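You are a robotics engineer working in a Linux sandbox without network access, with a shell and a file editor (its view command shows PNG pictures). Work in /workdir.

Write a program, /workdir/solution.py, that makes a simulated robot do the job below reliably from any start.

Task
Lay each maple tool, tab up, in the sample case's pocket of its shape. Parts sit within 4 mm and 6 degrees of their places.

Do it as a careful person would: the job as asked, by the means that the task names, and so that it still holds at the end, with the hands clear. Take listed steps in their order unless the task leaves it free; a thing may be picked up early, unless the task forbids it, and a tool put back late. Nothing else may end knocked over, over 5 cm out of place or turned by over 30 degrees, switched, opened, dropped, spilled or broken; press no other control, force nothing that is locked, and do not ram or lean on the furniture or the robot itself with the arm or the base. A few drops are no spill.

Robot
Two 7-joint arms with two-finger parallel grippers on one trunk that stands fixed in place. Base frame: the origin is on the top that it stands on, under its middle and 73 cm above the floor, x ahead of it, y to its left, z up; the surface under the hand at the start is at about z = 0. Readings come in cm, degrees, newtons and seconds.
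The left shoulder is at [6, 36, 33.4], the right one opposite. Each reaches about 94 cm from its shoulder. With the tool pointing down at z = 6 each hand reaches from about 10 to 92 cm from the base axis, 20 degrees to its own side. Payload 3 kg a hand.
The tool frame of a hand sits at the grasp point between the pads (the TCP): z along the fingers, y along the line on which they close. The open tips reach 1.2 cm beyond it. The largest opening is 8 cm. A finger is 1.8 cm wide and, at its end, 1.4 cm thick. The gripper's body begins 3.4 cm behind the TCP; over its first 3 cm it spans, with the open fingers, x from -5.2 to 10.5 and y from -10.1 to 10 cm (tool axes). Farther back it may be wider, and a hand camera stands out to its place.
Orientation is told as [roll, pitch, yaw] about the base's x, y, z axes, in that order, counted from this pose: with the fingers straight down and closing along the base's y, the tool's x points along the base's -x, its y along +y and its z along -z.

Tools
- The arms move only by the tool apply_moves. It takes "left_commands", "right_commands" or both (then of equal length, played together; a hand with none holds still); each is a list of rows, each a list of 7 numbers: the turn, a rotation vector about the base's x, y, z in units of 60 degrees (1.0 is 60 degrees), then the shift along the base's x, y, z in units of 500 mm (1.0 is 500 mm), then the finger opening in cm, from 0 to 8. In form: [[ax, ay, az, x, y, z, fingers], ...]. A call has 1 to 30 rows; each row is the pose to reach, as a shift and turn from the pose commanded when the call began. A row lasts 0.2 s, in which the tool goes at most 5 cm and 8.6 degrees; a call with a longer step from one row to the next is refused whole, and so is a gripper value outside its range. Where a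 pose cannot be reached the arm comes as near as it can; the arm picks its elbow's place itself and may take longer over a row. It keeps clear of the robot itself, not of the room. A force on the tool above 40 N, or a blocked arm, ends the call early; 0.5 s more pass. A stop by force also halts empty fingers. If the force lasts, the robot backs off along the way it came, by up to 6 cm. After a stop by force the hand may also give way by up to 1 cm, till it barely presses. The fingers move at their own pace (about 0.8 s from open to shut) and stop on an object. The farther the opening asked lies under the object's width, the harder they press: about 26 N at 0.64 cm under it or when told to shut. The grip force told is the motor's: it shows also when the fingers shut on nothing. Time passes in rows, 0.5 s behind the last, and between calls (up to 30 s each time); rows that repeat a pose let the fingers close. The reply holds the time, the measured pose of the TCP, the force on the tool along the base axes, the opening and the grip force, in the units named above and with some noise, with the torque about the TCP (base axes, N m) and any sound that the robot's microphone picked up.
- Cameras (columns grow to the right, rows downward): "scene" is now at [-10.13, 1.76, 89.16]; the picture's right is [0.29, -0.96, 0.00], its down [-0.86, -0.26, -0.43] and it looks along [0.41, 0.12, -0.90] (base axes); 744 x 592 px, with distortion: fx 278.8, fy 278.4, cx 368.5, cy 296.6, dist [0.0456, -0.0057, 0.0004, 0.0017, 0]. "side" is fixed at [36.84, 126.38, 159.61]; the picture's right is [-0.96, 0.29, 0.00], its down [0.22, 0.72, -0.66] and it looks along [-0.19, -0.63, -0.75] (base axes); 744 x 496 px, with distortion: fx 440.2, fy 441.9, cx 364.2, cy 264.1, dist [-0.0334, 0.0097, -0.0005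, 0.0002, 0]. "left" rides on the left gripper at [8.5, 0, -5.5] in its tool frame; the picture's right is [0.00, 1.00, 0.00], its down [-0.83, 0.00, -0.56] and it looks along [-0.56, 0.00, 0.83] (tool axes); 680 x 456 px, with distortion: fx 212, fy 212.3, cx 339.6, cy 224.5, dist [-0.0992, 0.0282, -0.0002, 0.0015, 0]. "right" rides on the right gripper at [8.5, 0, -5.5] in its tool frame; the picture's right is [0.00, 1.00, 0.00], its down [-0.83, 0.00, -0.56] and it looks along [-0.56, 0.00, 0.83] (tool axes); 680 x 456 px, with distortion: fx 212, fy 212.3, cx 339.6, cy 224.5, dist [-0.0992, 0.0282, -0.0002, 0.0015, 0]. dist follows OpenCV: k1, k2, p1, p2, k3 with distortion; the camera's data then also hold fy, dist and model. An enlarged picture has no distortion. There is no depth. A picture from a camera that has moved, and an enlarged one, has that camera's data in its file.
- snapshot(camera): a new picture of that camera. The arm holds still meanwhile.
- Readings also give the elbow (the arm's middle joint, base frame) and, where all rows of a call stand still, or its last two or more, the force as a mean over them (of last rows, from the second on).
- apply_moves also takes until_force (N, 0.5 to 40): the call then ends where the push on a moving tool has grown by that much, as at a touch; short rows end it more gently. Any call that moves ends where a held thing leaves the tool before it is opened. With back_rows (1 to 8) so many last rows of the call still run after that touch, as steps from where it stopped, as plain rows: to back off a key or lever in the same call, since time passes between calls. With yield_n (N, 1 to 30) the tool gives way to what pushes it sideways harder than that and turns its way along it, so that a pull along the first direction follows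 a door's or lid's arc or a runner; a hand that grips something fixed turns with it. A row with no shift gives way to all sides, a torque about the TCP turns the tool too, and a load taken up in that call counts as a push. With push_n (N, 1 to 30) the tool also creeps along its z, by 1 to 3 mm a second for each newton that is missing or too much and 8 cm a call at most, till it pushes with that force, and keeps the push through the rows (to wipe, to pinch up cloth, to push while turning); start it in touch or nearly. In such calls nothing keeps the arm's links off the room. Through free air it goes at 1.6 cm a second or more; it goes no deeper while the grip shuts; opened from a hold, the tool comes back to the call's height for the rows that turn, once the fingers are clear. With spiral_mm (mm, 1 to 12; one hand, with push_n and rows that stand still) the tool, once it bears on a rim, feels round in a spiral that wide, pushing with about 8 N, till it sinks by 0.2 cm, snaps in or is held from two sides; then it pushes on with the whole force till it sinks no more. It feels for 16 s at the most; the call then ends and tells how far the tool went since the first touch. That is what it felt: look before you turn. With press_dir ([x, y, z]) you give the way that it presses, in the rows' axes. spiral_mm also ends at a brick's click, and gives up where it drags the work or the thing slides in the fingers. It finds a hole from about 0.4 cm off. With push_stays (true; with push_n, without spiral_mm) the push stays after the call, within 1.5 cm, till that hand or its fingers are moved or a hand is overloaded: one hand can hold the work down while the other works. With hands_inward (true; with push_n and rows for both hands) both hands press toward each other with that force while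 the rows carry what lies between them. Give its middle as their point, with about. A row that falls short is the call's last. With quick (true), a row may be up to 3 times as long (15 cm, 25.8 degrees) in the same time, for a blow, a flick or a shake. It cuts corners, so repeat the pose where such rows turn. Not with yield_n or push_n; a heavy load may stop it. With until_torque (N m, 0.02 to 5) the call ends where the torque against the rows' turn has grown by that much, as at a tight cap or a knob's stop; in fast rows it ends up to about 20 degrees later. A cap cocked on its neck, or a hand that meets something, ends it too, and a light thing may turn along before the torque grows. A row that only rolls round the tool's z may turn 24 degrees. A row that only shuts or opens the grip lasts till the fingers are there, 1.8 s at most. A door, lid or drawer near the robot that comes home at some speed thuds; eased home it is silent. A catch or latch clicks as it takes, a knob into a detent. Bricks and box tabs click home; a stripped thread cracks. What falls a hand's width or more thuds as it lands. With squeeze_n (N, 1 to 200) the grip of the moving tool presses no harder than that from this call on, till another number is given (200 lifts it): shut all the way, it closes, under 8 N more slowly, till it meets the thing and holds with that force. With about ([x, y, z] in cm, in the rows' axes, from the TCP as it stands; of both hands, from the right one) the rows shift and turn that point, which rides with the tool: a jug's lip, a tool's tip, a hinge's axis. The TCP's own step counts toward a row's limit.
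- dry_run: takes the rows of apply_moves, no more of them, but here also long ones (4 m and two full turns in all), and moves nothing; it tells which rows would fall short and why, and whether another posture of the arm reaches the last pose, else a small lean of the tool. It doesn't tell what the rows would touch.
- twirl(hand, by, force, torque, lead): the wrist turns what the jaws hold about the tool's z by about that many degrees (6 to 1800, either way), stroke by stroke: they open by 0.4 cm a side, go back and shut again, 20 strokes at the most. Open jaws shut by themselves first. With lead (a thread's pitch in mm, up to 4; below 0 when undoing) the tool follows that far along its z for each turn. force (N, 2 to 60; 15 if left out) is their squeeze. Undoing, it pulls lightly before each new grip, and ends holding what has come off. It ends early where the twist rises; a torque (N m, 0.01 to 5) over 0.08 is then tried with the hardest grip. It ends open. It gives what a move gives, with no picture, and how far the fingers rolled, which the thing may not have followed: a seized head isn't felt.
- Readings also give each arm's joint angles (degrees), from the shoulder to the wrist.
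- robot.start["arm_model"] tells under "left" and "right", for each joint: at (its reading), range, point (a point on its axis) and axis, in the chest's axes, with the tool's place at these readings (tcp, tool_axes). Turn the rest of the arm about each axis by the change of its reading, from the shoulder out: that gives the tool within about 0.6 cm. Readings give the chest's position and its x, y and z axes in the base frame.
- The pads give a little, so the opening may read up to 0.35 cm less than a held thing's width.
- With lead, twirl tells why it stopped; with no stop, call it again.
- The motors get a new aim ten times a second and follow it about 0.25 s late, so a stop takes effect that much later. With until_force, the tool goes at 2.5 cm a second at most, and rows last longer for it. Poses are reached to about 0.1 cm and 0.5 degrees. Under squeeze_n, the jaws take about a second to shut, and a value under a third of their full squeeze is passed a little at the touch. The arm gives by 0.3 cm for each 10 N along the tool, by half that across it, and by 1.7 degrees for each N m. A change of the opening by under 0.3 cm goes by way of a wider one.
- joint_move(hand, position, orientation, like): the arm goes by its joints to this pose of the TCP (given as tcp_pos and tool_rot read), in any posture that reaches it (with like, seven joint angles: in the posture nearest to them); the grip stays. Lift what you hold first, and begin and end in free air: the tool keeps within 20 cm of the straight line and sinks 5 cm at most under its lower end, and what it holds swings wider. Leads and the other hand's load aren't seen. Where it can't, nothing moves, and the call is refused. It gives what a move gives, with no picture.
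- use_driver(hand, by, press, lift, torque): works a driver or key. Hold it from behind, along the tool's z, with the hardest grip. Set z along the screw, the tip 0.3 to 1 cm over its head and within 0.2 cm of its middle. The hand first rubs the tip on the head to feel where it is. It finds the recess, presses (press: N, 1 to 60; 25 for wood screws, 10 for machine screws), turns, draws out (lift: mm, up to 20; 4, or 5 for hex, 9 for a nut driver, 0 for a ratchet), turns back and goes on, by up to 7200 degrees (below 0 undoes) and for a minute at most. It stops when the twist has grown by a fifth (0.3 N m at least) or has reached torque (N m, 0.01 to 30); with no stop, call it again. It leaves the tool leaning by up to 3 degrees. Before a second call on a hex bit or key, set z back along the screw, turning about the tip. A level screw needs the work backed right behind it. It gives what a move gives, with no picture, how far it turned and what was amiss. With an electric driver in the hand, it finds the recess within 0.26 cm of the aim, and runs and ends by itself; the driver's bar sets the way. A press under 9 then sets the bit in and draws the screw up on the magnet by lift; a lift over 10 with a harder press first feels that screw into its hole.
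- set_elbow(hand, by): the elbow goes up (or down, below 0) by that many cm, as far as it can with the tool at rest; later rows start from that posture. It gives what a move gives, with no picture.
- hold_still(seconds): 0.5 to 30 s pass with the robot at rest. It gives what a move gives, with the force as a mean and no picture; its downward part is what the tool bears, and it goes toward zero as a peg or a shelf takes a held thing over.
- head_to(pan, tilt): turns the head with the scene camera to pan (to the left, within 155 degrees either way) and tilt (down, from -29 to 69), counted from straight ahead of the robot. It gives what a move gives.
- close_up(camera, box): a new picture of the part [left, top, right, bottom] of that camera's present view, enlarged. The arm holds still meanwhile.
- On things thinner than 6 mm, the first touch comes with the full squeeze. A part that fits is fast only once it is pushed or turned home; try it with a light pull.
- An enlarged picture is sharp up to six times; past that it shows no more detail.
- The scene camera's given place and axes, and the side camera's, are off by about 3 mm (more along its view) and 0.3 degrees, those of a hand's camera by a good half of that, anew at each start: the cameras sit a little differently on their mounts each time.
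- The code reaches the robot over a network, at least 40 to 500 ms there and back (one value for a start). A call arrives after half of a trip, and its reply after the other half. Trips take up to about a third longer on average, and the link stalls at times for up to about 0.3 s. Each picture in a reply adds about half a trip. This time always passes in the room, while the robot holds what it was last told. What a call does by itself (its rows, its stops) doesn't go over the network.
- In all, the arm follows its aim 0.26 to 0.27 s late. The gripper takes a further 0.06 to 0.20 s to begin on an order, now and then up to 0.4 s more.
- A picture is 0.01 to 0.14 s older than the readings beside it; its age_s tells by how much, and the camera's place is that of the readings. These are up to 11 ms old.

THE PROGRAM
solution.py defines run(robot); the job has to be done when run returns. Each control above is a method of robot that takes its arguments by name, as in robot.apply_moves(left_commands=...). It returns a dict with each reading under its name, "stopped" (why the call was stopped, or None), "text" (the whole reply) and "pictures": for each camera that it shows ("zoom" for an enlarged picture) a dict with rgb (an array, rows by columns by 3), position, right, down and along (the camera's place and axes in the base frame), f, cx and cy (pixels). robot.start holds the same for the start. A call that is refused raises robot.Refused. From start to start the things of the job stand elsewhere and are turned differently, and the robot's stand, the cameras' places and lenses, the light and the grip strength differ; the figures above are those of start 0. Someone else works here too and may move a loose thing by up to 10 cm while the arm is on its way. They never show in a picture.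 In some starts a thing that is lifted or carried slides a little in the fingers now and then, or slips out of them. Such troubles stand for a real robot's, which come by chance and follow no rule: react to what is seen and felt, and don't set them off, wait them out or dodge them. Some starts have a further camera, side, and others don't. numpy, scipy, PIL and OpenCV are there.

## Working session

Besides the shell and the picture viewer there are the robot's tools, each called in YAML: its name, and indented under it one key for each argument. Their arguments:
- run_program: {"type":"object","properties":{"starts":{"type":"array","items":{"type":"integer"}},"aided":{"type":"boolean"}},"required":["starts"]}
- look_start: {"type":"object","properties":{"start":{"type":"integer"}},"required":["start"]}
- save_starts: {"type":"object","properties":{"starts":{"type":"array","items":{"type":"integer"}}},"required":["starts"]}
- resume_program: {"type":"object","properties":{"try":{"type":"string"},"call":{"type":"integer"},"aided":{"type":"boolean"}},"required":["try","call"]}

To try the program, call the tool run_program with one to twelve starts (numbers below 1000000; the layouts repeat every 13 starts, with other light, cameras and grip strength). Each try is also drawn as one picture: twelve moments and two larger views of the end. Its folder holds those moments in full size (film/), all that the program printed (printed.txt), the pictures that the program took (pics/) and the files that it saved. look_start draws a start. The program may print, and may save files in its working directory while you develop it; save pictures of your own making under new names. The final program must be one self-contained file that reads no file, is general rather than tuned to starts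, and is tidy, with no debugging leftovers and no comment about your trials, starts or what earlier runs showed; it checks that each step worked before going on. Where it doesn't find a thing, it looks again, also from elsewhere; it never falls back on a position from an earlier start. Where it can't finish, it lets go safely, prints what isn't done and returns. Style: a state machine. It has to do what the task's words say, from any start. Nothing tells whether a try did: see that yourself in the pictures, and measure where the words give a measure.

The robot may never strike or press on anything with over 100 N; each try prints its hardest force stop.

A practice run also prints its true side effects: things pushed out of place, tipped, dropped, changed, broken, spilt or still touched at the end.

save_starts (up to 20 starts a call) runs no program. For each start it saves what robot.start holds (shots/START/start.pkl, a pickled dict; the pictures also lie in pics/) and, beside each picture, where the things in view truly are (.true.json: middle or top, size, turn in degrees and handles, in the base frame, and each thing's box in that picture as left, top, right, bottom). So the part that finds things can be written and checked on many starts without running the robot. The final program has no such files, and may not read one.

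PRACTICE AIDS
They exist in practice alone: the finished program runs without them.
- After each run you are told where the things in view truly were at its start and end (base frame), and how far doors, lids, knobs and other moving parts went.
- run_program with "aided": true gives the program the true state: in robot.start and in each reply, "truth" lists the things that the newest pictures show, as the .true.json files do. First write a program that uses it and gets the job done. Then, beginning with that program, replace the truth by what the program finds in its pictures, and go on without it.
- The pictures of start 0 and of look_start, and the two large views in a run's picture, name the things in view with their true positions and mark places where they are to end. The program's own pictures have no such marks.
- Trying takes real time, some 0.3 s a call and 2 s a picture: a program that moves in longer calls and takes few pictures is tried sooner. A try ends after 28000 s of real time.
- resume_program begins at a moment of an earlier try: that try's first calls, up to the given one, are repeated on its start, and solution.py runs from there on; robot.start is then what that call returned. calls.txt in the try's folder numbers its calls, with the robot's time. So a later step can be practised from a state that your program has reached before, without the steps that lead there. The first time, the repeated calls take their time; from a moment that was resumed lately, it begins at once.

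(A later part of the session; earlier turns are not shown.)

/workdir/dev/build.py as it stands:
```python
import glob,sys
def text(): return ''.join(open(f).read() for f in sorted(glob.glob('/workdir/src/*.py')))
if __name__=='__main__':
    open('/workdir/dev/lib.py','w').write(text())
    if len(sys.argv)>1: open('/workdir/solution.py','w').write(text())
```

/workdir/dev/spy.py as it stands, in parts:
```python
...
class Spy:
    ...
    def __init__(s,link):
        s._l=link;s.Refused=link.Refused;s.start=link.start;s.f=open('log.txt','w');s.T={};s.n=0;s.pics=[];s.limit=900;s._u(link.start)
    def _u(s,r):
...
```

```bash
cd /workdir/dev; sed -i 's/s.limit=900/s.limit=1500/' spy.py; export OMP_NUM_THREADS=1 OPENBLAS_NUM_THREADS=1; cat prof.py; cat feas.py; cat wrapper.py
```

```text
from feas import *
import lib
LOG=[]
def timed(cls,name,desc):
    f=getattr(cls,name)
    def g(self,*a,**k):
        t=time.time();timed.depth+=1;r=f(self,*a,**k);timed.depth-=1
        if timed.depth==0: LOG.append(f'{desc(a,r)}:{time.time()-t:.0f}s')
        return r
    setattr(cls,name,g)
timed.depth=0
timed(Planner,'transfer',lambda a,r:f'direct{a[2]}{"+" if r else ""}')
timed(Planner,'to_table',lambda a,r:f'table{a[2]}{"+" if r else ""}')
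timed(Planner,'hop',lambda a,r:f'hop{"+" if r else ""}')
timed(Planner,'picks',lambda a,r:f'picks={len(r)}')
timed(TightSpot,'picks',lambda a,r:f'tight={[q[0].round().astype(int).tolist() for q in r.values()]}')
if __name__=='__main__':
  s,name=int(sys.argv[1]),sys.argv[2]
  for seed in range(int(sys.argv[3])):
    sc=world(s);sh=S[name];rng=np.random.default_rng(seed)
    for o in SHAPES:
        if o is not sh: sc.tools[o]=sc.seats(o)[0]
    LOG.clear();tr=Planner(sc,sh,[],[sc.bounds(sc.tools[sh])],rng).plan();print(s,name,*LOG,tr and (tr.hand,tr.target[:2,3]),flush=True)
from cam import *
from lib import *
import time,sys
np.set_printoptions(precision=1,suppress=True,linewidth=150)
S={s.name:s for s in SHAPES}
def tpose(t): return shift(*t['centre'][:2])@turn(z=t['yaw'])
LEAF={0:(63.8,-22.6,-91),3:(65.9,-24.6,-90),4:(64,-45,-90),5:(61.8,-48.2,-91),8:(64,-45,-90),9:(65,-42.1,-90),11:(64,-45,-90)}
def world(s):
    T=truth(s);sc=Scene();sc.case=tpose(T['sample case'])
    l=T.get('leaflet');x,y,a=(*l['centre'][:2],l['yaw']) if l else LEAF[s]
    sc.leaflet=shift(x,y)@turn(z=a)@shift(0,-9.65)
    sc.tools={sh:tpose(T['maple '+sh.name]) for sh in SHAPES}
    return sc
if __name__=='__main__':
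  rng=np.random.default_rng(0)
  for s in map(int,sys.argv[1:]):
    sc=world(s)
    for sh in SHAPES:
      for k in range(4):
        t0=time.time();p=sc.tools[sh];P=Planner(sc,sh,[],[sc.bounds(sc.tools[sh])],rng);tr=P.plan();tm=round(time.time()-t0,1)
        if tr is None: print(s,sh.name,p[:2,3],round(heading(p)),'NONE',tm,flush=True);break
        c=P.cost(tr)
        if c>7 or not tr.to_pocket or k or tr.path is None: print(s,sh.name,p[:2,3],round(heading(p)),tr.hand,round(tr.grasp.cost,1),round(c,1),tr.posture.round(),'' if tr.to_pocket else 'stage','JOINTS' if tr.path is None else '',tr.target[:2,3],tm,flush=True)
        sc.tools[sh]=tr.target
        if tr.to_pocket: break
      sc.tools[sh]=sc.seats(sh)[0]
import sys; sys.path.insert(0,'/workdir/dev')
import devrun
def run(link): devrun.go(link)
```

```bash
cd /workdir; cat src/60_job.py
```

```text
# ---------------------------------------------------------------- the job

TOUCH, BUMP, PRESS = 3.0, 6.0, 8.0
MOST_ATTEMPTS, MOST_LOOKS, MOST_SETBACKS = 10, 30, 50


class Job:
    """A state machine: each state is a method that gives the next one."""

    def __init__(self, link):
        self.robot, self.scene = Robot(link), Scene()
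        self.observer = Observer(self.robot, self.scene)
        self.calibrated = False
        self.transfer = None
        self.held = None  # the tool's pose in the hand
        self.failed = {shape: [] for shape in SHAPES}
        self.attempts = {shape: 0 for shape in SHAPES}
        self.doubted = {}  # where a hand has last looked for each tool in vain
        self.setbacks = self.looks = self.inspections = 0

    def run(self):
        state = self.clear_view
        while state is not None:
            try:
                state = state()
            except (Setback, ValueError, IndexError, cv2.error) as setback:  # the latter from a useless picture
                print(f"{state.__name__}: {setback}")
                self.setbacks += 1
                state = self.recover if self.setbacks < MOST_SETBACKS + 5 else self.report

    # ---- helpers

    def travel(self, hand, joints, carried=None, bounds=()):
        """Take an arm to a posture, with the other one out of its way and well over whatever lies about."""
        robot = self.robot
        if joints is not PARKED:
            self.park(other(hand))
        carried = hand_spheres(robot.jaws[hand]) if carried is None else carried
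        centres, radii = ARMS[hand].spheres([robot.joints(hand), joints], carried)
        lowest = (centres[..., 2] - radii)[:, -len(carried):].min()
        robot.travel(hand, joints, [*self.scene.boxes(), *self.scene.litter(lowest - 0.5), *bounds], carried)

    def park(self, *hands):
        for hand in hands:
            if apart(self.robot.tcp(hand), ARMS[hand].tcp(PARKED))[0] > 3:
                self.travel(hand, PARKED)

    def visit(self, hands, points, distances, slants, earlier=(), weights=None):
        """Take one of the hands to where its camera sees these points. Gives that hand, or None."""
        weights = np.ones(len(points)) if weights is None else weights
        for _ in range(3):
            found = weights.any() and self.observer.viewpoint(hands, points, weights, distances, slants, earlier)
            if found:
                with suppress(NoWay):
                    self.travel(*found)
                    return found[0]
        return None

    def lose(self, shape, point):
        self.scene.lose(shape, point)
        self.looks = 0

    def planner(self, shape, pose):
        """A planner for the tool at this pose. Only as a last resort may it carry the tool past the table's edge."""
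        bounds = [self.scene.bounds(pose)] if self.inspections < 2 else []
        return Planner(self.scene, shape, self.failed[shape], bounds, self.robot.rng)

    def gripping(self):
        return self.held is not None and self.robot.width(self.transfer.hand) > 0.35

    def measure_held(self, least_slide=np.inf, guesses=()):
        """Look how the tool sits in the fingers, as expected or at one of the guesses. Tells whether it was made out.

        A smaller slide than the one given is taken for none."""
        hand, shape = self.transfer.hand, self.transfer.shape
        tcp = self.robot.tcp(hand)
        pose = tcp @ self.held
        view = self.observer.tool_close_up(hand, shape, pose)
        slid = fit_shape([view], shape, pose, SINKING, WIDE_REACHES).pose
        starts = [slid if apart(slid, pose)[0] > least_slide else pose, *guesses]
        match = max((fit_shape([view], shape, start) for start in starts), key=lambda match: match.score)
        found = match.good(seen=0.1, agreement=0.6)
        if found:
            self.held = inverse(tcp) @ match.pose
        return found

    def take_hold(self, entry):
        """Shut the fingers, which stand at this pose, on the tool. Tells whether they hold it."""
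        robot, hand, grasp = self.robot, self.transfer.hand, self.transfer.grasp
        robot.set_jaws(hand, 0)
        self.held = inverse(robot.tcp(hand)) @ entry @ inverse(grasp.pose)
        stages = between(grasp.pose, grasp.entry, int(apart(grasp.pose, grasp.entry)[1] / 8))
        askew = [entry @ inverse(stage) for stage in stages]
        excess = (robot.width(hand) - grasp.width) / (0.35 + 0.1 * grasp.width)
        return excess > -1 and (self.measure_held(guesses=askew) and bool(askew) or excess < 1)

    def lower(self, goal, force=TOUCH):
        """Lower the held tool to a pose, or until it touches. Gives the height of its underside."""
        hand = self.transfer.hand
        self.robot.glide(hand, [raised(goal, -0.4) @ inverse(self.held)], stride=0.2, until_force=force)
        if not self.gripping():
            raise Setback(f"the {self.transfer.shape.name} has left the fingers")
        return (self.robot.tcp(hand) @ self.held)[2, 3]

    # ---- states: getting to know the table

    def clear_view(self):
        """Take both hands up and aside, over anything that may stand on the table."""
        robot = self.robot
        unknown = [Box(np.eye(4), *span) for span in (
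            ([25, -80, 0], [90, 80, 33]), ([70, -300, 0], [90, 300, 200]), ([-20, -90, 0], [80, 90, 8]))]
        for hand in HANDS:
            x, _, z = robot.tcp(hand)[:3, 3]
            lifted = raised(robot.tcp(hand), max(38 - z, 0))
            robot.glide(hand, [lifted, nudged(lifted, [min(48 - x, 0), 0, 0])])
        for hand in sorted(HANDS, key=lambda hand: ARMS[hand].mirror * robot.tcp(hand)[1, 3]):
            robot.travel(hand, PARKED, unknown, hand_spheres(robot.jaws[hand]))
        return self.find_case

    def find_case(self):
        """Turn the head until it sees the case."""
        for pan, tilt in ((0, 62), (25, 55), (-25, 55), (0, 45)):
            self.robot.call("head_to", pan=pan, tilt=tilt)
            view = self.robot.snapshot("scene", [])
            if self.observer.locate_case(view):
                self.observer.locate_leaflet(view)
                return self.survey if self.calibrated else self.calibrate
        print("The sample case was not found.")
        return self.report

    def calibrate(self):
        """Look at the pockets from several sides, to learn where exactly the case and the hands' cameras are."""
        robot, scene, views = self.robot, self.scene, {hand: [] for hand in HANDS}
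        scene.put_case(raised(scene.case, -scene.case[2, 3]))
        points = place(scene.case, POCKET_RIMS[::25, :3]) + 0.1 * UP
        for hand in HANDS:
            while len(views[hand]) < 4 and self.visit([hand], points, (13, 24), (0, 40), views[hand]):
                views[hand].append(robot.snapshot(hand, scene.furniture()))
            if not views[hand]:
                raise Setback(f"the {hand} hand cannot look into the case")
        fits = [fit_rim(views[hand], POCKET_RIMS, scene.case, ON_TABLE, MOUNT_SPREAD, WIDE_REACHES) for hand in HANDS]
        if min(agreement for _, _, agreement in fits) < CASE_AGREEMENT:
            raise Setback("the hands' cameras do not see the case where the head's camera does")
        scene.put_case(between(fits[0][0], fits[1][0], 2)[0])
        for hand in HANDS:
            robot.mounts[hand] = fit_rim(views[hand], POCKET_RIMS, scene.case, FIXED, MOUNT_SPREAD, WIDE_REACHES)[1]
        self.park(*HANDS)
        close = self.observer.case_close_up(robot.snapshot("scene", []), scene.case)
        robot.mounts["scene"] = fit_rim([close], POCKET_RIMS, scene.case, FIXED, 2 * MOUNT_SPREAD, WIDE_REACHES)[1]
        self.calibrated = True
        return self.survey

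    def survey(self):
        """Look over the table from the head."""
        scene = self.scene
        self.park(*HANDS)
        view = self.robot.snapshot("scene", [])
        case, _, agreement = fit_rim([self.observer.case_close_up(view, scene.case)], POCKET_RIMS, scene.case, ON_TABLE)
        if agreement < CASE_AGREEMENT:
            print("The sample case is not where it was.")
            self.setbacks += 1
            return self.find_case if self.setbacks < MOST_SETBACKS else self.report
        if np.greater(apart(case, scene.case), (0.08, 0.3)).any():
            scene.put_case(case)
        self.observer.locate_leaflet(view)
        self.observer.look("scene")
        return self.choose

    def search(self):
        """Look with a hand where a missing tool may be."""
        scene = self.scene
        spots = scene.spots()
        weights = scene.curiosity * np.all([box.distance(spots) > 0.2 for box in scene.boxes()], 0)
        hand = self.visit(HANDS, spots[weights > 0], (18, 38), (0, 50), weights=weights[weights > 0])
        if hand is None:
            scene.curiosity[:] = 1
            return self.survey
        self.observer.look(hand)
        return self.choose

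    def examine(self):
        """Look from several sides at wood that could not be made out."""
        observer, point, views = self.observer, self.scene.puzzles.pop(), []
        points = block(point + 2 * UP, (3, 3, 1))
        for count in range(1, 6):
            hand = self.visit(HANDS, points, (14, 28), (10, 55), views)
            if hand is None:
                break
            views.append(observer.spot_close_up(hand, self.robot.lens(hand), point))
            patch = observer.patch_near(views[-1], point, 6)
            if patch is None and count == 1:
                break
            if patch is not None and count > 1 and observer.identify_flat(views, patch):
                break
            if count > 2 and observer.identify_stray(views, point):
                break
        return self.choose

    # ---- states: moving a tool

    def choose(self):
        """Find what is missing, then take the next tool for which there is a way."""
        scene, self.transfer = self.scene, None
        if self.setbacks >= MOST_SETBACKS:
            return self.retire
        if scene.missing and self.looks < MOST_LOOKS:
            self.looks += 1
            return self.examine if scene.puzzles else self.search
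        for shape in SHAPES:
            if shape in scene.tools and shape not in scene.seated and self.attempts[shape] < MOST_ATTEMPTS:
                self.transfer = self.planner(shape, scene.tools[shape]).plan()
                if self.transfer:
                    self.attempts[shape] += 1
                    return self.approach
        return self.inspect

    def approach(self):
        """Bring the open hand over the tool, and look where exactly the tool is."""
        scene, transfer = self.scene, self.transfer
        hand, shape, expected = transfer.hand, transfer.shape, scene.tools[transfer.shape]
        self.robot.set_jaws(hand, transfer.grasp.opening)
        self.travel(hand, transfer.posture)
        match = fit_shape([self.observer.tool_close_up(hand, shape, expected)], shape, expected)
        distance, angle = apart(match.pose, expected)
        found_twice = shape in self.doubted and apart(self.doubted[shape], expected)[0] < 0.6  # it lies in poor light
        agreement = 0.35 if found_twice else 0.65 if slant(expected) < 1 else 0.45
        if not match.good(seen=0.2, agreement=agreement) or distance > 1.2:
            print(f"The {shape.name} is not where it was.")
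            self.doubted[shape] = expected
            self.lose(shape, expected[:3, 3])
            self.observer.look(hand)
            return self.choose
        scene.note(shape, match.pose)
        return self.grasp if distance < 0.6 and angle < 6 else self.choose

    def grasp(self):
        """Go down to the tool, shut the fingers on it and lift it."""
        robot, scene, transfer = self.robot, self.scene, self.transfer
        hand, shape, grasp = transfer.hand, transfer.shape, transfer.grasp
        standoff, entry = scene.tools[shape] @ [grasp.standoff, grasp.entry]
        onward = [] if transfer.path is None else [*transfer.path[1::2], transfer.target @ grasp.pose]
        trail = ARMS[hand].follow(robot.joints(hand), [standoff, entry])[0][0]
        if robot.space(hand, scene.furniture()).link_room(trail).min() < -0.5:
            raise Setback(f"the {hand} arm would come too near to something")
        robot.rehearse(hand, [standoff, entry, standoff, *onward])
        robot.move(hand, between(standoff, entry, 5)[1:2])
        robot.glide(hand, [entry], stride=0.5, until_force=BUMP)
        if apart(robot.tcp(hand), entry)[0] > 0.45 or not self.take_hold(entry):
            self.held = None
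            robot.set_jaws(hand, grasp.opening)
            self.lose(shape, entry[:3, 3])
            robot.move(hand, [standoff], stride=1.2)
            raise Setback(f"the fingers did not get hold of the {shape.name}")
        del scene.tools[shape]
        robot.move(hand, [standoff], stride=1.2)
        if apart(inverse(self.held), grasp.pose)[1] < 8:
            return self.carry
        transfer.grasp = replace(grasp, pose=inverse(self.held), width=robot.width(hand))
        return self.take_back

    def carry(self):
        """Take the tool over its target: level if that can be, else by the joints."""
        robot, transfer = self.robot, self.transfer
        hand, space = transfer.hand, robot.space(transfer.hand, self.scene.boxes() + transfer.bounds)
        for _ in range(12):
            joints, path = robot.joints(hand), transfer.path
            if path is None or space.room_along(joints, path, transfer.load).min() < -0.4:
                if not any(transfer.find_path(space, joints, room, robot.rng) for room in sorted(HEADROOMS[:2] * 3)):
                    break
            robot.move(hand, transfer.path[:18])
            transfer.path = transfer.path[18:]
            if not len(transfer.path):
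                return self.seat if transfer.to_pocket else self.set_down
        self.travel(hand, transfer.ends[0], transfer.load, transfer.bounds)
        return self.seat if transfer.to_pocket else self.set_down

    def seat(self):
        """Lower the tool into its pocket; where it meets the foam instead, line it up anew."""
        robot, hand, seat = self.robot, self.transfer.hand, self.transfer.target
        self.measure_held(least_slide=0.27)
        robot.glide(hand, [raised(seat, POCKET_DEPTH + 0.8) @ inverse(self.held)], stride=0.7, until_force=TOUCH)
        for retry, offset in enumerate(((0, 0), (0, 0), (0.15, 0), (-0.15, 0), (0, 0.15), (0, -0.15))):
            if not (self.gripping() and self.measure_held(least_slide=0 if retry else 0.27)):
                raise Setback(f"the {self.transfer.shape.name} does not sit in the fingers as it should")
            goal = seat @ shift(*offset)
            robot.settle(hand, raised(goal, POCKET_DEPTH + 0.5) @ inverse(self.held), self.held[:3, 3])
            height = self.lower(goal)
            if POCKET_FLOOR + 0.3 < height < FOAM_TOP - 0.3:
                height = self.lower(goal, PRESS)
            if height < POCKET_FLOOR + 0.45:
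                return self.release
            robot.move(hand, [raised(goal, POCKET_DEPTH + 0.7) @ inverse(self.held)])
        raise Setback(f"the {self.transfer.shape.name} does not go into its pocket")

    def set_down(self):
        """Lower the tool onto the table."""
        self.lower(self.transfer.target)
        return self.release

    def release(self):
        """Let go, rise, and look how the tool lies."""
        robot, scene, transfer = self.robot, self.scene, self.transfer
        hand, shape, target, self.held = transfer.hand, transfer.shape, transfer.target, None
        robot.set_jaws(hand, transfer.grasp.width + RELEASE_PLAY)
        target = scene.tools[shape] = target if transfer.to_pocket else shape.resting(target)
        robot.move(hand, [raised(robot.tcp(hand), hover_height(target))], stride=1.2)
        view = self.observer.tool_close_up(hand, shape, target)
        if transfer.to_pocket:
            if self.observer.confirm_seated([view], shape):
                print(f"The {shape.name} is in its pocket.")
                return self.choose
        else:
            match = fit_shape([view], shape, target)
            if match.good(seen=0.2):
                scene.note(shape, match.pose)
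                return self.survey
        self.lose(shape, target[:3, 3])
        scene.puzzles.append(target[:3, 3])
        return self.choose

    # ---- states: after a setback

    def recover(self):
        """Free the hand if it was at work, else look round anew."""
        if self.transfer is not None:
            self.failed[self.transfer.shape].append(self.transfer)
            return self.take_back if self.gripping() and self.transfer.to_pocket else self.let_go
        if self.setbacks >= MOST_SETBACKS:
            return self.retire
        return self.survey if self.calibrated else self.clear_view

    def take_back(self):
        """Return the tool to the table, to take it anew from there."""
        transfer = self.transfer = replace(self.transfer, target=np.eye(4))
        robot, hand = self.robot, transfer.hand
        pose = robot.tcp(hand) @ self.held
        if self.scene.over_case(pose[:3, 3]):
            robot.move(hand, [raised(robot.tcp(hand), max(CARRY_HEIGHT - pose[2, 3], 0))], stride=1.2)
        back = self.planner(transfer.shape, pose).way_back(transfer, robot.joints(hand))
        self.transfer = back or transfer
        return self.carry if back else self.let_go

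    def let_go(self):
        """Put down what the hand may still hold right where it is, free the hand and look round."""
        robot, hand, shape = self.robot, self.transfer.hand, self.transfer.shape
        for _ in range(4 if self.gripping() else 0):
            before = robot.tcp(hand)
            height = place(before @ self.held, shape.corners)[:, 2].min()
            robot.glide(hand, [raised(before, -height - 0.4)], stride=0.4, until_force=TOUCH)
            if not self.gripping() or apart(robot.tcp(hand), before)[0] < 0.6:
                break
        if robot.jaws[hand] == 0:
            robot.set_jaws(hand, self.transfer.grasp.width + PICK_PLAY)
            self.lose(shape, robot.tcp(hand)[:3, 3])
        self.transfer = self.held = None
        space, rise = robot.space(hand, self.scene.boxes()), [robot.tcp(hand), raised(robot.tcp(hand), STANDOFF)]
        room = space.room_along(robot.joints(hand), rise, hand_spheres(robot.jaws[hand]))
        if room[1] > min(room[0], 0):
            robot.glide(hand, rise[1:], stride=1.2, until_force=BUMP)
        self.observer.look(hand)
        return self.survey

    # ---- states: ending

    def inspect(self):
        """See that every tool still lies in its pocket, and go back for any that does not."""
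        scene, observer = self.scene, self.observer
        self.park(*HANDS)
        self.inspections += 1
        self.failed = {shape: [] for shape in SHAPES}
        view = observer.case_close_up(self.robot.snapshot("scene", []), scene.case)
        for shape in [shape for shape in SHAPES if shape in scene.seated]:
            if not observer.confirm_seated([view], shape):
                scene.puzzles.append(scene.tools[shape][:3, 3])
                self.lose(shape, scene.puzzles[-1])
        done = len(scene.seated) == len(SHAPES)
        return self.report if done or self.inspections > 3 else self.choose

    def retire(self):
        """Give up, with the hands out of the way."""
        self.park(*HANDS)
        return self.report

    def report(self):
        """Tell what is not done. This is the last state."""
        left = [shape.name for shape in SHAPES if shape not in self.scene.seated]
        print(f"Not in the case: {', '.join(left)}." if left else "All tools are in their pockets.")


def run(robot):
    Job(robot).run()
```

```bash
cd /workdir/dev; export OMP_NUM_THREADS=1 OPENBLAS_NUM_THREADS=1; sed -i 's/^LEAF={0:/LEAF={1:(54.84,-53.26,-92.45),0:/' feas.py; python build.py; (timeout 560 python prof.py 1 'dusting brush' 3 > r1.txt 2>&1 &) ; timeout 560 python feas.py 0 2 3 4 > r2.txt 2>&1; cat r1.txt r2.txt
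```

```text
1 dusting brush picks=0:0s tight=[]:11s tight=[[-71, 84, 76, 123, -82, 75, -128]]:70s direct8:0s table8:3s direct30:0s table30:4s hop:9s directNone:0s tableNone+:11s ('right', array([ 37.7, -58.1]))
0 stubby driver [ 16.8 -25. ] -55 left 4.7 5.1 [  78.   30.    2.  120.   40.   27. -102.] stage  [ 13.7 -13.2] 0.3
0 stubby driver [ 13.7 -13.2] -144 left 3.8 5.4 [ 75.  21.   2. 133.   5.  35.  18.]   [37.6 29.8] 0.5
0 mallet [12.  51.7] -26 left 7.2 8.5 [-64.   8.  -0. 162.  -0.  60.  -0.] stage  [12.1 75.6] 0.3
0 mallet [12.1 75.6] -93 left 3.0 3.3 [-81.   9.   0. 157.   0.  13. -84.]   [40.9 11. ] 0.4
0 open spanner [ 27.8 -21. ] 85 left 3.8 7.9 [  68.   35.   -1.  109.   14.   42. -128.]   [41.8 28.3] 0.5
0 ring spanner [32.1 45.6] 144 left 1.7 12.8 [  3.  -1. -17. 169.  96.  15.  35.]   [33.6 29.9] 1.7
2 mallet [24.6 49.4] 70 left 6.3 8.4 [-16.   4.  -7. 163. -34.  50. -12.]   [40.9 11. ] 0.3
2 open spanner [ 17.8 -24.1] -106 left 3.3 5.6 [113.  37. -35. 120. 116.  32.  58.] stage  [29.2 -9.5] 1.8
2 open spanner [29.2 -9.5] -125 right 3.8 6.5 [ 94.   8. -44. 163. -24.  11. 108.]   [41.8 28.3] 0.8
2 angle key [ 9.7 -9.3] 69 left 0.0 0.9 [ 43.  21.  38. 145. -35.  22.   1.] stage  [ 23.5 -12.8] 0.8
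2 angle key [ 23.5 -12.8] 61 right 3.3 3.9 [ 57.  13.  -1. 147.  -3.  59.  -2.]   [23.8 30.5] 0.9
2 try square [47.4 47.2] -98 left 0.0 0.5 [ -13.   15.    0.  148.    0.   17. -111.] stage  [40.2 54.7] 2.7
2 try square [40.2 54.7] -162 left 0.0 2.9 [ -54.    9.   24.  160.  -17.   13. -177.]   [25.5  9.2] 1.4
3 stubby driver [ 24.1 -20.3] 72 left 5.5 7.9 [43. 47. 29. 95.  2. 62. 48.]   [37.6 19.8] 0.6
3 mallet [ 8.1 21. ] -116 right 8.9 11.9 [ 78.  29.  -1. 124.  80.  50.  36.] stage  [ 23.3 -18.7] 11.7
3 mallet [ 23.3 -18.7] -127 left 3.0 3.0 [ 73.  30.  -0. 120.   0.  30.  36.]   [40.9  1. ] 0.7
3 open spanner [  4.4 -15.3] 4 left 3.8 5.7 [ 52.  32.  39. 125. -28.  43.  25.] stage  [  8.6 -14.2] 3.7
3 open spanner [  8.6 -14.2] -45 left 0.0 3.2 [ 48.  27.  35. 135. -34.  27.  66.] stage  [  8.3 -12.3] 5.6
3 open spanner [  8.3 -12.3] 36 left 3.8 4.8 [  88.   21.   -1.  134.   10.   34. -156.]   [41.8 18.3] 0.3
3 pocket level [57.8 28.9] 107 left 4.2 5.1 [ -2.  26.  -1. 130.  84.  49.  31.] stage  [39.4 51.8] 2.8
3 pocket level [39.4 51.8] -4 left 0.0 0.9 [-25.   8.   0. 161.   0.  12. -29.]   [23.6  1.1] 2.0
4 stubby driver [ 11.8 -21.8] 123 left 2.6 3.8 [ 55.  31.  26. 129. -78.  19.  94.] stage  [44.3 48.6] 25.2
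4 stubby driver [44.3 48.6] -1 left 3.0 3.7 [-20.   8.   0. 159.   0.  12.  70.]   [37.6  9.8] 0.5
4 open spanner [ 22.8 -35.2] -91 right 8.9 12.1 [  1.   7.   0. 161.   2.  62.   1.] stage  [ 20.1 -45.5] 6.4
4 open spanner [ 20.1 -45.5] -78 right 4.2 7.6 [-55.   6.   3. 165.  23.  58.   5.] stage  [ 11.3 -55.6] 0.7
4 open spanner [ 11.3 -55.6] -22 right 7.2 8.6 [-93.  10.   4. 159.  19.  61.   6.]   [41.8  8.3] 0.4
4 tape measure [20.9 27.6] 15 right 5.1 7.1 [36. 65. 47. 77. -9. 75. 60.]   [35.5 -0. ] 0.6
```

```bash
cd /workdir; cat src/50_plan.py
```

```text
# ---------------------------------------------------------------- planning grasps and carries

STANDOFF = 4.0
CARRY_HEIGHT = POCKET_FLOOR + TAB_TOP + 1.6
HEADROOMS = (8, 30, None)  # how far a level carry may rise; None stands for a carry by the joints
UPRIGHT, GAIN = 15.0, 10.0  # the tilt that counts as none, and the least that a step of righting must take off
PICK_PLAY, RELEASE_PLAY = 1.8, 0.9


@dataclass(eq=False)
class Grasp:
    """How a tool is taken, in its own frame. The hand comes from `standoff` to `entry` with its jaws at `opening`;
    once they have shut to `width`, it is at `pose`. That differs from `entry` if they draw the tool into line."""
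    pose: np.ndarray
    width: float
    cost: float
    entry: np.ndarray
    standoff: np.ndarray
    opening: float


def tab_sites(shape, slides=(0,)):
    """Places to grip the tab, across or from end to end: x, y, the hand's turn, the width, the height underneath."""
    (x, y, _), (length, thickness, _) = shape.tab, shape.tab_size
    return ([(x + slide * (length / 2 - 0.6), y, spin, thickness, BODY_HEIGHT) for slide in slides for spin in (0, 180)]
            + [(x, y, spin, length, BODY_HEIGHT) for spin in (90, 270)])


def body_sites(shape):
    """Places to grip the body, given like those of the tab."""
    sites = []
    for spin in (0, 90, 180, 270):
        axes = turn(z=spin)[:2, :2]
        along, across = (along_outline(shape.outline, 0.1)[0] @ axes).T
        for middle in np.linspace(along.min() + 0.6, along.max() - 0.6, round(np.ptp(along) / 0.6)):
            strip = np.abs(along - middle) < 0.9
            low, high = across[strip].min(), across[strip].max()
            near, far = along[strip & (across < low + 0.12)], along[strip & (across > high - 0.12)]
            if high - low < 5.5 and min(near.max(), far.max()) - max(near.min(), far.min()) > 0.5:
                sites.append((*axes @ [middle, (low + high) / 2], spin, high - low, 0))
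    return sites


def hand_poses(sites, lean, slack, skew=0, offset=0, roll=0):
    """Poses of a hand that leans about its closing line, with its tips `slack` higher than they could be."""
    x, y, spin, _, floor = np.transpose(sites)
    angle = np.radians(lean)
    height = floor + 0.25 + slack + 1.25 * np.cos(angle) + 0.85 * np.abs(np.sin(angle))
    return (shift(x, y, height) @ turn(z=spin + skew) @ FINGERS_DOWN @ shift(-(0.45 + slack) * np.sin(angle), offset)
            @ turn(x=roll) @ turn(y=lean))


def plain_grasps(shape):
    """Grasps of the tab that leave the tool as it lies."""
    options = []
    for site, lean, slack in itertools.product(tab_sites(shape), (0, 10, -10, 20, -20, 30, -30, 40, 50), (0, 0.7)):
        pose, width = hand_poses(site, lean, slack), site[3]
        cost = abs(lean) / 12 + 2.5 * slack + 3 * (width > TAB_THICKNESS)
        options.append(Grasp(pose, width, cost, pose, raised(pose, STANDOFF), width + PICK_PLAY))
    return options


def pinches(shape, rng, count):
    """Frames drawn at random midway between two parallel faces of the tool, with y across these, and the widths.

    A third each are on the tab, between the sides of the body, and between the top and the underside."""
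    x, y, spin, across, _ = rng.choice(tab_sites(shape), count).T
    slides = rng.uniform(-0.5, 0.5, (2, count)) * [shape.tab_size[:2].prod() / across - 0.5, np.full(count, 1.5)]
    tab = shift(x, y, shape.tab[2] + slides[1]) @ turn(z=spin) @ shift(slides[0])
    x, y, spin, wide, _ = rng.choice(body_sites(shape), count).T
    sides = shift(x, y, rng.uniform(0.25, BODY_HEIGHT - 0.25, count)) @ turn(z=spin)
    points = rng.choice(shape.plan, count)
    thick = np.where((np.abs(points - shape.tab[:2]) < shape.tab_size[:2] / 2).all(1), TAB_TOP, BODY_HEIGHT)
    faces = shift(*points.T, thick / 2) @ turn(x=rng.choice([-90, 90], count))
    return np.concatenate([tab, sides, faces]), np.r_[across, wide, thick]


def stray_grasps(shape, pose, space, rng):
    """Grasps of a tool that lies in any way: the best one found for each way to turn the hand."""
    frames, width = pinches(shape, rng, 12000)
    lean, side, depth, steepness = rng.uniform([0, -0.6, -0.4, 0], [360, 0.6, 0.8, 1], (len(width), 4)).T
    skew, frames, up = rng.choice([0, 0, 0, 12, -12, 25, -25], len(width)), frames @ turn(y=lean), pose[2, :3]
    axes, opening = frames @ turn(x=skew), np.minimum(width + PICK_PLAY + np.abs(skew) / 25, 8)
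    way = unit((steepness[:, None] * (up @ axes[:, :3, :3] + UP) - UP) * [1, 0, 1])
    rising, (_, closing, fingers) = (way * (up @ axes[:, :3, :3])).sum(1), (up @ axes[:, :3, :3]).T
    rows, radii = np.flatnonzero((rising > 0.4) & (fingers < -0.15) & (np.abs(closing) < 0.75)), hand_spheres(0)[:, 3]

    def measured(poses, jaws, gaps, part=np.s_[:]):
        return np.concatenate([gaps(place(poses[some], hand_spheres(jaws[some])[:, part, :3]), radii[part])
                               for some in np.array_split(rows, len(rows) // 200 + 1)])

    offset = np.c_[side, 0 * side, -depth]
    room = measured(pose @ axes @ shift(*offset.T), opening, space.room_clearance, np.s_[-2 * len(FINGER_SPHERES):])
    offset[rows] += way[rows] * (np.maximum(0.22 - room, 0) / rising[rows])[:, None]
    held, entry = frames @ shift(*offset.T), axes @ shift(*offset.T)
    rows = rows[(np.abs(offset[rows]) < [0.75, 1, 1]).all(1)]
    rows = rows[measured(pose @ entry, opening, space.spheres_clearance) > 0.2]
    for poses, jaws in ((held, width + 0.6), (entry, opening), (entry @ shift(*1.3 * way.T), opening)):
        rows = rows[measured(poses, jaws, lambda *hand: least_gaps(*hand, shape.skin, 1.0)) > 0.1]
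    cost = (5 + 4 * fingers + np.abs(skew) / 5 + 3 * (offset ** 2).sum(1)
            + np.linalg.norm(frames[:, :3, 3] - shape.balance, axis=1) / 2)
    rows = rows[np.argsort(cost[rows])]
    kinds = np.c_[np.round(closing[rows] * 3), np.round(held[rows, :3, 1]), lean[rows] // 10]
    return [Grasp(held[i], width[i], cost[i], entry[i], entry[i] @ shift(*STANDOFF * way[i]), opening[i])
            for i in rows[np.sort(np.unique(kinds, axis=0, return_index=True)[1])]]


def set_downs(shape, pose, grasps):
    """Ways to set a tool down no more tilted than it is, the best first: its pose, the pose that it topples into,
    and the grasps with which the hand stays off the table and out of its way as it topples."""
    def off_the_table(target, grasp):
        spheres = placed_spheres(target @ grasp.pose, hand_spheres(grasp.width + RELEASE_PLAY))
        return (spheres[:, 2] > spheres[:, 3]).all()

    axis, found = unit(np.cross(pose[2, :3], UP) + [1e-3, 0, 0]), []
    as_it_is = [min(slant(pose), 155)] if slant(pose) > UPRIGHT else []
    for tilt in [tilt for tilt in (0, 15, 30, 45, 60, 90) if tilt < max(slant(pose) - 15, 1)] + as_it_is:
        target = shape.grounded(turn(*tilt * axis))
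        rest = shape.resting(target)
        gentle = tilt in as_it_is or abs(slant(rest) - tilt) < 20
        fit = [grasp for grasp in grasps
               if (gentle or abs((target @ grasp.pose)[2, 1]) < 0.2) and off_the_table(target, grasp)]
        found += [(target, rest, fit)] if fit else []
    return sorted(found, key=lambda way: (round(slant(way[1]) / GAIN), abs(slant(way[1]) - slant(way[0]))))


def in_pocket(target):
    return slant(target) < 1 and target[2, 3] > 1


def hover_height(target):
    """How far over its place a tool is brought before it is lowered."""
    return CARRY_HEIGHT - target[2, 3] if in_pocket(target) else STANDOFF


def strain(joints):
    """How awkward postures are."""
    spare = np.minimum(joints - JOINT_LOW, JOINT_HIGH - joints)
    twisted = np.abs(joints[..., 2]) / 60 + np.abs(joints[..., 4]) / 120
    return np.maximum(20 - spare, 0).sum(-1) / 12 + twisted + np.maximum(joints[..., 3] - 163, 0) / 2


def can_lower(space, joints, uppers, poses, hand):
    """Which postures, with the hand at the upper poses, can take it straight on to the poses."""
    trails, good = space.arm.follow(joints, [poses + (uppers - poses) * share for share in (0.6, 0.25, 0)])
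    if good.any():
        stages = trails[good][:, [0, 1, 3]].reshape(-1, 7)
        good[good] = np.minimum(space.clearance(stages, hand), space.link_room(stages)).reshape(-1, 3).min(1) > 0
    return good


def reach_options(space, grasps, uppers, poses, play, rng=None):
    """For the hand and each grasp: postures at its upper pose from which the hand can go on to its pose.

    With `rng`, contorted postures are tried."""
    found, widths = {}, np.array([grasp.width for grasp in grasps]).round(1)
    for width in np.unique(widths):
        spheres, free = hand_spheres(width + play), np.flatnonzero(widths == width)
        free = free[np.minimum(*(space.hand_clearance(ends[free], spheres) for ends in (uppers, poses))) > 0]
        joints, owners = space.arm.postures(uppers[free], rng)
        good = can_lower(space, joints, uppers[free[owners]], poses[free[owners]], spheres)
        for index in np.argsort(strain(joints)):
            if good[index]:
                known = found.setdefault((space.arm.hand, grasps[free[owners[index]]]), [])
                if all(np.abs(joints[index] - posture).max() > 20 for posture in known):
                    known.append(joints[index])
    return found


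def merged(reaches):
    return {key: postures for reach in reaches for key, postures in reach.items()}


def level_paths(start, end, headroom, rng, count=120, steps=36):
    """Hand paths, the cheapest first, along which the load turns about the vertical only, apart from any tilt
    that it has to lose. Each rises to the carrying height and passes one further point."""
    spin = Rotation.from_matrix(end[:3, :3] @ start[:3, :3].T)
    yaw = (np.degrees(2 * np.arctan2(*spin.as_quat()[2:])) + 180) % 360 - 180
    tilt = (Rotation.from_rotvec(-yaw * UP, degrees=True) * spin).as_rotvec()
    first, last = start[:3, 3], end[:3, 3]
    paths, costs = [], []
    for index in range(count):
        wide = 0.0 if index < 2 else rng.uniform(0.2, 1)
        level = max(first[2], last[2]) + wide * rng.choice([0, headroom, headroom]) * rng.random()
        sweep = yaw - 360 * np.sign(yaw) * (index % 2)
        lifted = np.r_[first[:2] + wide * rng.normal(size=2) * rng.choice([0, 10]), level]
        middle = np.r_[(first[:2] + last[:2]) / 2 + wide * rng.normal(size=2) * 16, level]
        keys = np.c_[[first, lifted, middle, np.r_[last[:2], level], last],
                     [0, 0, 0.5 + wide * rng.uniform(-0.5, 0.5), 1, 1]]
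        legs = np.linalg.norm(np.diff(keys, axis=0) * [1, 1, 1, sweep / 3], axis=1) + 1e-6
        marks = np.linspace(0, legs.sum(), steps + 1)[1:]
        samples = np.transpose([np.interp(marks, np.r_[0, legs.cumsum()], column) for column in keys.T])
        turned = Rotation.from_rotvec(samples[:, 3:] * sweep * UP, degrees=True) * Rotation.from_rotvec(
            samples[:, 3:] * tilt)
        poses = np.tile(np.eye(4), (steps, 1, 1))
        poses[:, :3, :3], poses[:, :3, 3] = turned.as_matrix() @ start[:3, :3], samples[:, :3]
        paths.append(poses)
        costs.append(legs.sum() + 2 * level)
    return np.array(paths)[np.argsort(costs)]


def level_carry(space, joints, end, put, headroom, loaded, hand, rng):
    """A free, level path from this posture to `end`, from where the hand can be lowered to `put`; or None."""
    start = space.arm.tcp(joints)
    paths = level_paths(start, end, headroom, rng)
    away = np.linalg.norm(paths[:, :, None, :3, 3] - [start[:3, 3], end[:3, 3]], axis=-1).min(-1)
    needed = np.clip(0.15 * (away - 2), 0, 0.8)
    for chunk in np.array_split(np.arange(len(paths)), [6, 50]):
        trails, good = space.arm.follow(np.tile(joints, (len(chunk), 1)), paths[chunk].swapaxes(0, 1))
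        good[good] = can_lower(space, trails[good, -1], end, put, hand)
        for index, trail in zip(chunk[good], trails[good]):
            if all((space.clearance(trail[1:][part], loaded) > needed[index][part]).all()
                   for part in (np.s_[2::6], np.s_[:])):
                return paths[index]
    return None


class TightSpot:
    """Breeds a grasp for a tool that lies where the hand barely fits.

    The genes are the site, the lean, the skew, the sideways offset, the roll, the slack, and the way and length of
    the approach. A row of stock holds them, and then the arm's joint angles at the standoff."""

    LOW, HIGH = np.array([0, -40, -55, -1, -1, 0, -0.5, 2]), np.array([1, 75, 55, 1, 1, 1, 1, STANDOFF])
    ROOM_ENOUGH, ROOM_NEEDED, HOPELESS = 0.9, -0.35, -1.2  # beyond the usual margins

    def __init__(self, space, shape, pose, rng):
        self.space, self.pose, self.rng, self.shape = space, pose, rng, shape
        tab, body = tab_sites(shape, (-1, -0.5, 0, 0.5, 1)), body_sites(shape)
        sites = tab * (len(body) // len(tab) + 1) + body
        self.sites = np.array(sorted(sites, key=lambda site: (site[4], site[2], site)))

    def grasps(self, genes):
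        """One Grasp whose fields are stacks, with a row for each row of genes."""
        choice, lean, skew, offset, roll, slack, way, length = genes.T[:8]
        sites = self.sites[(choice * 0.9999 * len(self.sites)).astype(int)]
        width, on_tab = sites[:, 3], sites[:, 4] > 0
        span = (width + 1.8 * np.abs(np.sin(np.radians(skew)))) / np.cos(np.radians(skew)) + 1.3
        offset = offset * np.maximum(8 - span, 0) / np.where(width > TAB_THICKNESS, 2, 10)
        opening, slack = np.minimum(span + 2 * np.abs(offset), 8), slack * np.where(on_tab, 0.9, 0.65)
        roll = roll * np.degrees(np.arcsin(slack / (opening / 2 + 1)))
        entry = hand_poses(sites, lean, slack, skew, offset, roll)
        standoff = entry @ turn(y=-way * lean) @ shift(z=-length) @ turn(y=way * lean)
        cost = (np.abs(lean) / 12 + np.abs(skew) / 6 + np.abs(offset) + np.abs(roll) / 3 + 2.5 * slack
                + 3 * (width > TAB_THICKNESS) + 10 * (span > 8) + STANDOFF - length)
        return Grasp(hand_poses(sites, lean, slack), width, cost, entry, standoff, opening)

    def hand_room(self, grasps):
        """Clearance of the hand from the tool and its surroundings, and of the tool once it is drawn into line."""
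        hand, radii = hand_spheres(grasps.opening), radii_of(hand_spheres(0))
        halfway = (grasps.entry * 3 + grasps.standoff) / 4
        own = np.minimum(*(least_gaps(place(poses, hand[..., :3]), radii, self.shape.skin)
                           for poses in (grasps.entry, halfway)))
        drawn = place(self.pose @ grasps.entry @ inverse(grasps.pose), self.shape.spheres[:, :3])
        drawn[..., 2] = np.maximum(drawn[..., 2], self.pose[2, 3] + 1.5)
        room = self.space.room_clearance(drawn, np.full(drawn.shape[1], 0.1))
        hand[:, -2 * len(FINGER_SPHERES):, 2] -= 0.4
        around = [self.space.hand_clearance(self.pose @ poses, hand) for poses in (grasps.entry, grasps.standoff)]
        return np.min([4 * own, 4 * room, *around], 0)

    def judge(self, stock):
        """The clearance on the way in and the merit for rows of stock, whose joint angles are put right."""
        grasps, arm, joints = self.grasps(stock), self.space.arm, stock[:, 8:]
        joints[:], met = arm.solve(joints, self.pose @ grasps.standoff, 12, spare=4.0)
        trails, good = arm.follow(joints, [self.pose @ grasps.entry])
        hand = hand_spheres(grasps.opening)
        hand[:, -2 * len(FINGER_SPHERES):, 2] -= 0.4
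        room = np.min([self.hand_room(grasps), self.space.link_room(trails[:, 1]) - 0.3,
                       *(self.space.clearance(trails[:, end], hand) for end in (0, 1))], 0)
        room = np.where(met & good, room, -50)
        awkwardness = grasps.cost + strain(joints)
        return room, np.minimum(room, self.ROOM_ENOUGH) + 3 * np.minimum(room, 0) - 0.04 * awkwardness

    def founders(self):
        """Rows of stock drawn at random from where the hand alone fits best."""
        genes = self.rng.uniform(self.LOW, self.HIGH, (6000, 8))
        room = np.concatenate([self.hand_room(self.grasps(part)) for part in np.array_split(genes, 12)])
        genes = genes[np.argsort(-np.minimum(room, 0) - 0.5 * self.rng.random(len(room)))[:250]]
        joints, owners = self.space.arm.postures(self.pose @ self.grasps(genes).standoff, self.rng)
        return np.c_[genes[owners], joints]

    def ranked(self, flocks):
        """The flocks sorted by merit, within and among them; one that is much like a better one falls back."""
        merit = self.judge(flocks.reshape(-1, 15))[1].reshape(len(flocks), -1)
        flocks = np.take_along_axis(flocks, np.argsort(-merit)[..., None], 1)[np.argsort(-merit.max(1))]
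        traits = np.c_[self.grasps(flocks[:, 0]).entry[:, :3, :3].reshape(-1, 9) / 0.5, flocks[:, 0, 8:] / 120]
        betters = np.tril(np.abs(traits[:, None] - traits).max(-1) < 1, -1).sum(1)
        return flocks[np.argsort(betters, kind="stable")]

    def breed(self):
        """The best row of stock, if any, after ever fewer and larger flocks have evolved apart."""
        rng, flocks = self.rng, self.founders()[:, None]
        if not len(flocks):
            return flocks[:, 0]
        flocks, spread = self.ranked(flocks), np.r_[(self.HIGH - self.LOW) / 10, np.full(7, 10)]
        for count in np.repeat([40, 20, 10, 5, 3], 12):
            elite, size = flocks[:count, :max(60 // count, 3)], 240 // count
            a, b, c = (np.take_along_axis(elite, rng.integers(elite.shape[1], size=(len(elite), size, 1)), 1)
                       for _ in range(3))
            vigour = rng.random((len(elite), size, 1))
            young = a + (0.3 + vigour) * (b - c) + vigour ** 2 * count / 40 * spread * rng.normal(size=a.shape)
            young[..., :8] = np.clip(young[..., :8], self.LOW, self.HIGH)
            young[:, 0] = elite[:, 0]
            flocks = self.ranked(young)
        return flocks[0, :1]

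    def picks(self):
        """The roomiest grasp that can be bred, with the posture at its standoff; nothing if it is too tight."""
        room, best = -np.inf, None
        for _ in range(5):
            for row in self.breed():
                room, best = max((room, best), (self.judge(row[None])[0][0], row), key=lambda pair: pair[0])
            if not self.HOPELESS < room < 0:
                break
        if room < self.ROOM_NEEDED:
            return {}
        grasp = Grasp(*(values[0] for values in vars(self.grasps(best[None])).values()))
        return {(self.space.arm.hand, grasp): [best[8:]]}


@dataclass
class Transfer:
    """How a tool gets to a target. `posture` has the hand at the grasp's standoff, each of `ends` has it over the
    target, and `path` is a level way between them if there is one. The tool stays within the `bounds`."""
    hand: str
    shape: Shape
    grasp: Grasp
    posture: np.ndarray
    target: np.ndarray
    ends: list
    bounds: list
    path: np.ndarray = None

    @property
    def to_pocket(self):
        return in_pocket(self.target)

    @property
    def load(self):
        return np.vstack([hand_spheres(self.grasp.width), placed_spheres(inverse(self.grasp.pose), self.shape.spheres)])

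    def find_path(self, space, joints, headroom, rng):
        """Look for a level way from this posture. Tells whether there is one."""
        put = self.target @ self.grasp.pose
        self.path = level_carry(space, joints, raised(put, hover_height(self.target)), put, headroom, self.load,
                                hand_spheres(self.grasp.width + RELEASE_PLAY), rng)
        return self.path is not None


def grasps_among(reaches):
    return list({grasp: None for _, grasp in reaches})


class Planner:
    """Finds out how one tool gets into its pocket, unlike the transfers that have `failed`."""

    def __init__(self, scene, shape, failed, bounds, rng):
        self.scene, self.shape, self.failed, self.bounds, self.rng = scene, shape, failed, bounds, rng
        self.spaces = {hand: Space(hand, scene.boxes(without=shape) + bounds) for hand in HANDS}
        self.plain = plain_grasps(shape)
        self.seats = [(seat, self.puts(self.plain, seat)) for seat in scene.seats(shape)]

    def picks(self, grasps, pose, hands=HANDS, rng=None):
        ends = pose @ np.reshape([(grasp.standoff, grasp.entry) for grasp in grasps], (-1, 2, 4, 4)).swapaxes(0, 1)
        return merged(reach_options(self.spaces[hand], grasps, *ends, PICK_PLAY, rng) for hand in hands)

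    def stray_picks(self, pose, rng=None):
        return merged(self.picks(stray_grasps(self.shape, pose, self.spaces[hand], self.rng), pose, [hand], rng)
                      for hand in HANDS)

    def puts(self, grasps, target):
        poses = target @ np.reshape([grasp.pose for grasp in grasps], (-1, 4, 4))
        uppers = raised(poses, hover_height(target))
        return merged(reach_options(space, grasps, uppers, poses, RELEASE_PLAY) for space in self.spaces.values())

    def failures_like(self, option):
        return sum(np.exp(-(apart(option.grasp.pose, failed.grasp.pose)[1] / 25) ** 2) for failed in self.failed
                   if (failed.hand, failed.to_pocket) == (option.hand, option.to_pocket))

    def cost(self, option):
        return option.grasp.cost + strain(option.posture) + strain(option.ends[0]) + 4 * self.failures_like(option)

    def transfer(self, picks, targets, headroom, patience=8):
        """The cheapest transfer that has a hand and a grasp in common at both ends, and a way between them."""
        options = [Transfer(hand, self.shape, grasp, posture, target, puts[hand, grasp], self.bounds)
                   for target, puts in targets for (hand, grasp), postures in picks.items() if (hand, grasp) in puts
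                   for posture in postures[:2]]
        options = sorted((option for option in options if self.failures_like(option) < 1.5), key=self.cost)
        for option in options[:patience if headroom else 2]:
            space = self.spaces[option.hand]
            if (option.find_path(space, option.posture, headroom, self.rng) if headroom
                    else space.route(option.posture, option.ends[0], option.load, self.rng)):
                return option
        return None

    def open_spots(self, near, roomy, count=24):
        """Poses on the table, drawn at random, at which the tool would lie well clear of everything."""
        scene, rng = self.scene, self.rng
        spots = place(scene.case, rng.uniform([*TABLE_LOW + 12, 0], [TABLE_HIGH[0] - 12, 12, 0], (400, 3)))
        room = np.min([box.distance(spots + UP) for box in scene.boxes(without=self.shape)], 0) - self.shape.radius
        reach = np.min([np.linalg.norm(spots - arm.base[:3, 3], axis=1) for arm in ARMS.values()], 0)
        cramped = np.maximum(26 - reach, 0) + np.maximum(18 - np.linalg.norm(spots, axis=1), 0)
        merit = np.minimum(room, 10 if roomy else 5) - cramped - np.linalg.norm(spots - near[:3, 3], axis=1) / 25
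        order = np.argsort(-merit + rng.uniform(0, 3, len(spots)))
        return [shift(*spots[index, :2]) @ turn(z=rng.uniform(0, 360)) for index in order[room[order] > 1.5][:count]]

    def spots_near(self, pose, count=60):
        """Free poses on the table, drawn at random, a little way from this one."""
        x, y, yaw = self.rng.normal(size=(3, 10 * count)) * [[8], [8], [40]]
        spots = shift(pose[0, 3] + x, pose[1, 3] + y) @ turn(z=heading(pose) + yaw)
        rims = place(spots, self.shape.spheres[:, :3])
        free = np.min([box.distance(rims).min(1) for box in self.spaces["left"].boxes], 0) > 1.7
        free &= least_gaps(rims, self.shape.spheres[:, 3], STAND_SPHERES) > 1
        return spots[free & (self.scene.bounds(pose).distance(spots[:, :3, 3]) < -3)][:count]

    def leads_on(self, pose):
        """Whether the tool, lying so on the table, could go on to its pocket, or at least be righted further."""
        if slant(pose) < UPRIGHT:
            onward = grasps_among(reach for _, puts in self.seats for reach in puts)
            return self.transfer(self.picks(onward, pose), self.seats, HEADROOMS[0], patience=3) is not None
        return any(slant(rest) < slant(pose) - GAIN
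                   for _, rest, _ in set_downs(self.shape, pose, grasps_among(self.stray_picks(pose))))

    def to_table(self, picks, pose, headroom, most_tilt=UPRIGHT):
        """A transfer that leaves the tool on the table, at most this much tilted, where it can go on from."""
        for target, rest, grasps in set_downs(self.shape, pose, grasps_among(picks)):
            for spot in self.open_spots(pose, slant(rest) > UPRIGHT) if slant(rest) < most_tilt else ():
                first = self.transfer(picks, [(spot @ target, self.puts(grasps, spot @ target))], headroom, patience=3)
                if first and self.leads_on(spot @ rest):
                    return first
        return None

    def hop(self, picks, pose):
        """A short, level transfer out of a nook, to where another grasp can take the tool further."""
        for spot in self.spots_near(pose):
            first = self.transfer(picks, [(spot, picks)], HEADROOMS[0], patience=3)
            if first and (self.leads_on(spot) or self.to_table(self.picks(self.plain, spot), spot, HEADROOMS[0])):
                first.ends = list(ARMS[first.hand].follow(first.posture, first.path)[0][:, -1])
                return first
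        return None

    def ways_from(self, picks, pose):
        """Attempts at a transfer with one of these picks: low and level rather than high, to the pocket rather than
        to the table, and upright rather than only less tilted."""
        for headroom in HEADROOMS if picks else ():
            if slant(pose) < UPRIGHT:
                if headroom is None:
                    yield self.hop(picks, pose)
                seats = [(seat, self.puts(grasps_among(picks), seat)) for seat, _ in self.seats]
                yield self.transfer(picks, seats, headroom)
            yield self.to_table(picks, pose, headroom, max(slant(pose) - GAIN, UPRIGHT))
        for headroom in HEADROOMS if picks and slant(pose) > UPRIGHT else ():
            yield self.to_table(picks, pose, headroom, np.inf)

    def ways(self):
        """Attempts at a transfer, with ever more awkward grasps."""
        pose = self.scene.tools[self.shape]
        if slant(pose) < UPRIGHT:
            yield from self.ways_from(self.picks(self.plain, pose), pose)
        for rng in (None, self.rng, self.rng) if slant(pose) > 1 or pose[2, 3] > 1 else ():
            yield from self.ways_from(self.stray_picks(pose, rng), pose)
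        if slant(pose) < UPRIGHT:
            spots = [TightSpot(space, self.shape, pose, self.rng) for space in self.spaces.values()]
            yield from self.ways_from(merged(spot.picks() for spot in spots), pose)

    def plan(self):
        """The next transfer of the tool, or None."""
        return next(filter(None, self.ways()), None)

    def way_back(self, transfer, joints):
        """A transfer that takes the tool from the hand, in this posture, to the table; or None."""
        picks = {(transfer.hand, transfer.grasp): [joints]}
        pose = ARMS[transfer.hand].tcp(joints) @ inverse(transfer.grasp.pose)
        return next(filter(None, (self.to_table(picks, pose, headroom, most_tilt)
                                  for most_tilt in (UPRIGHT, np.inf) for headroom in HEADROOMS)), None)
```

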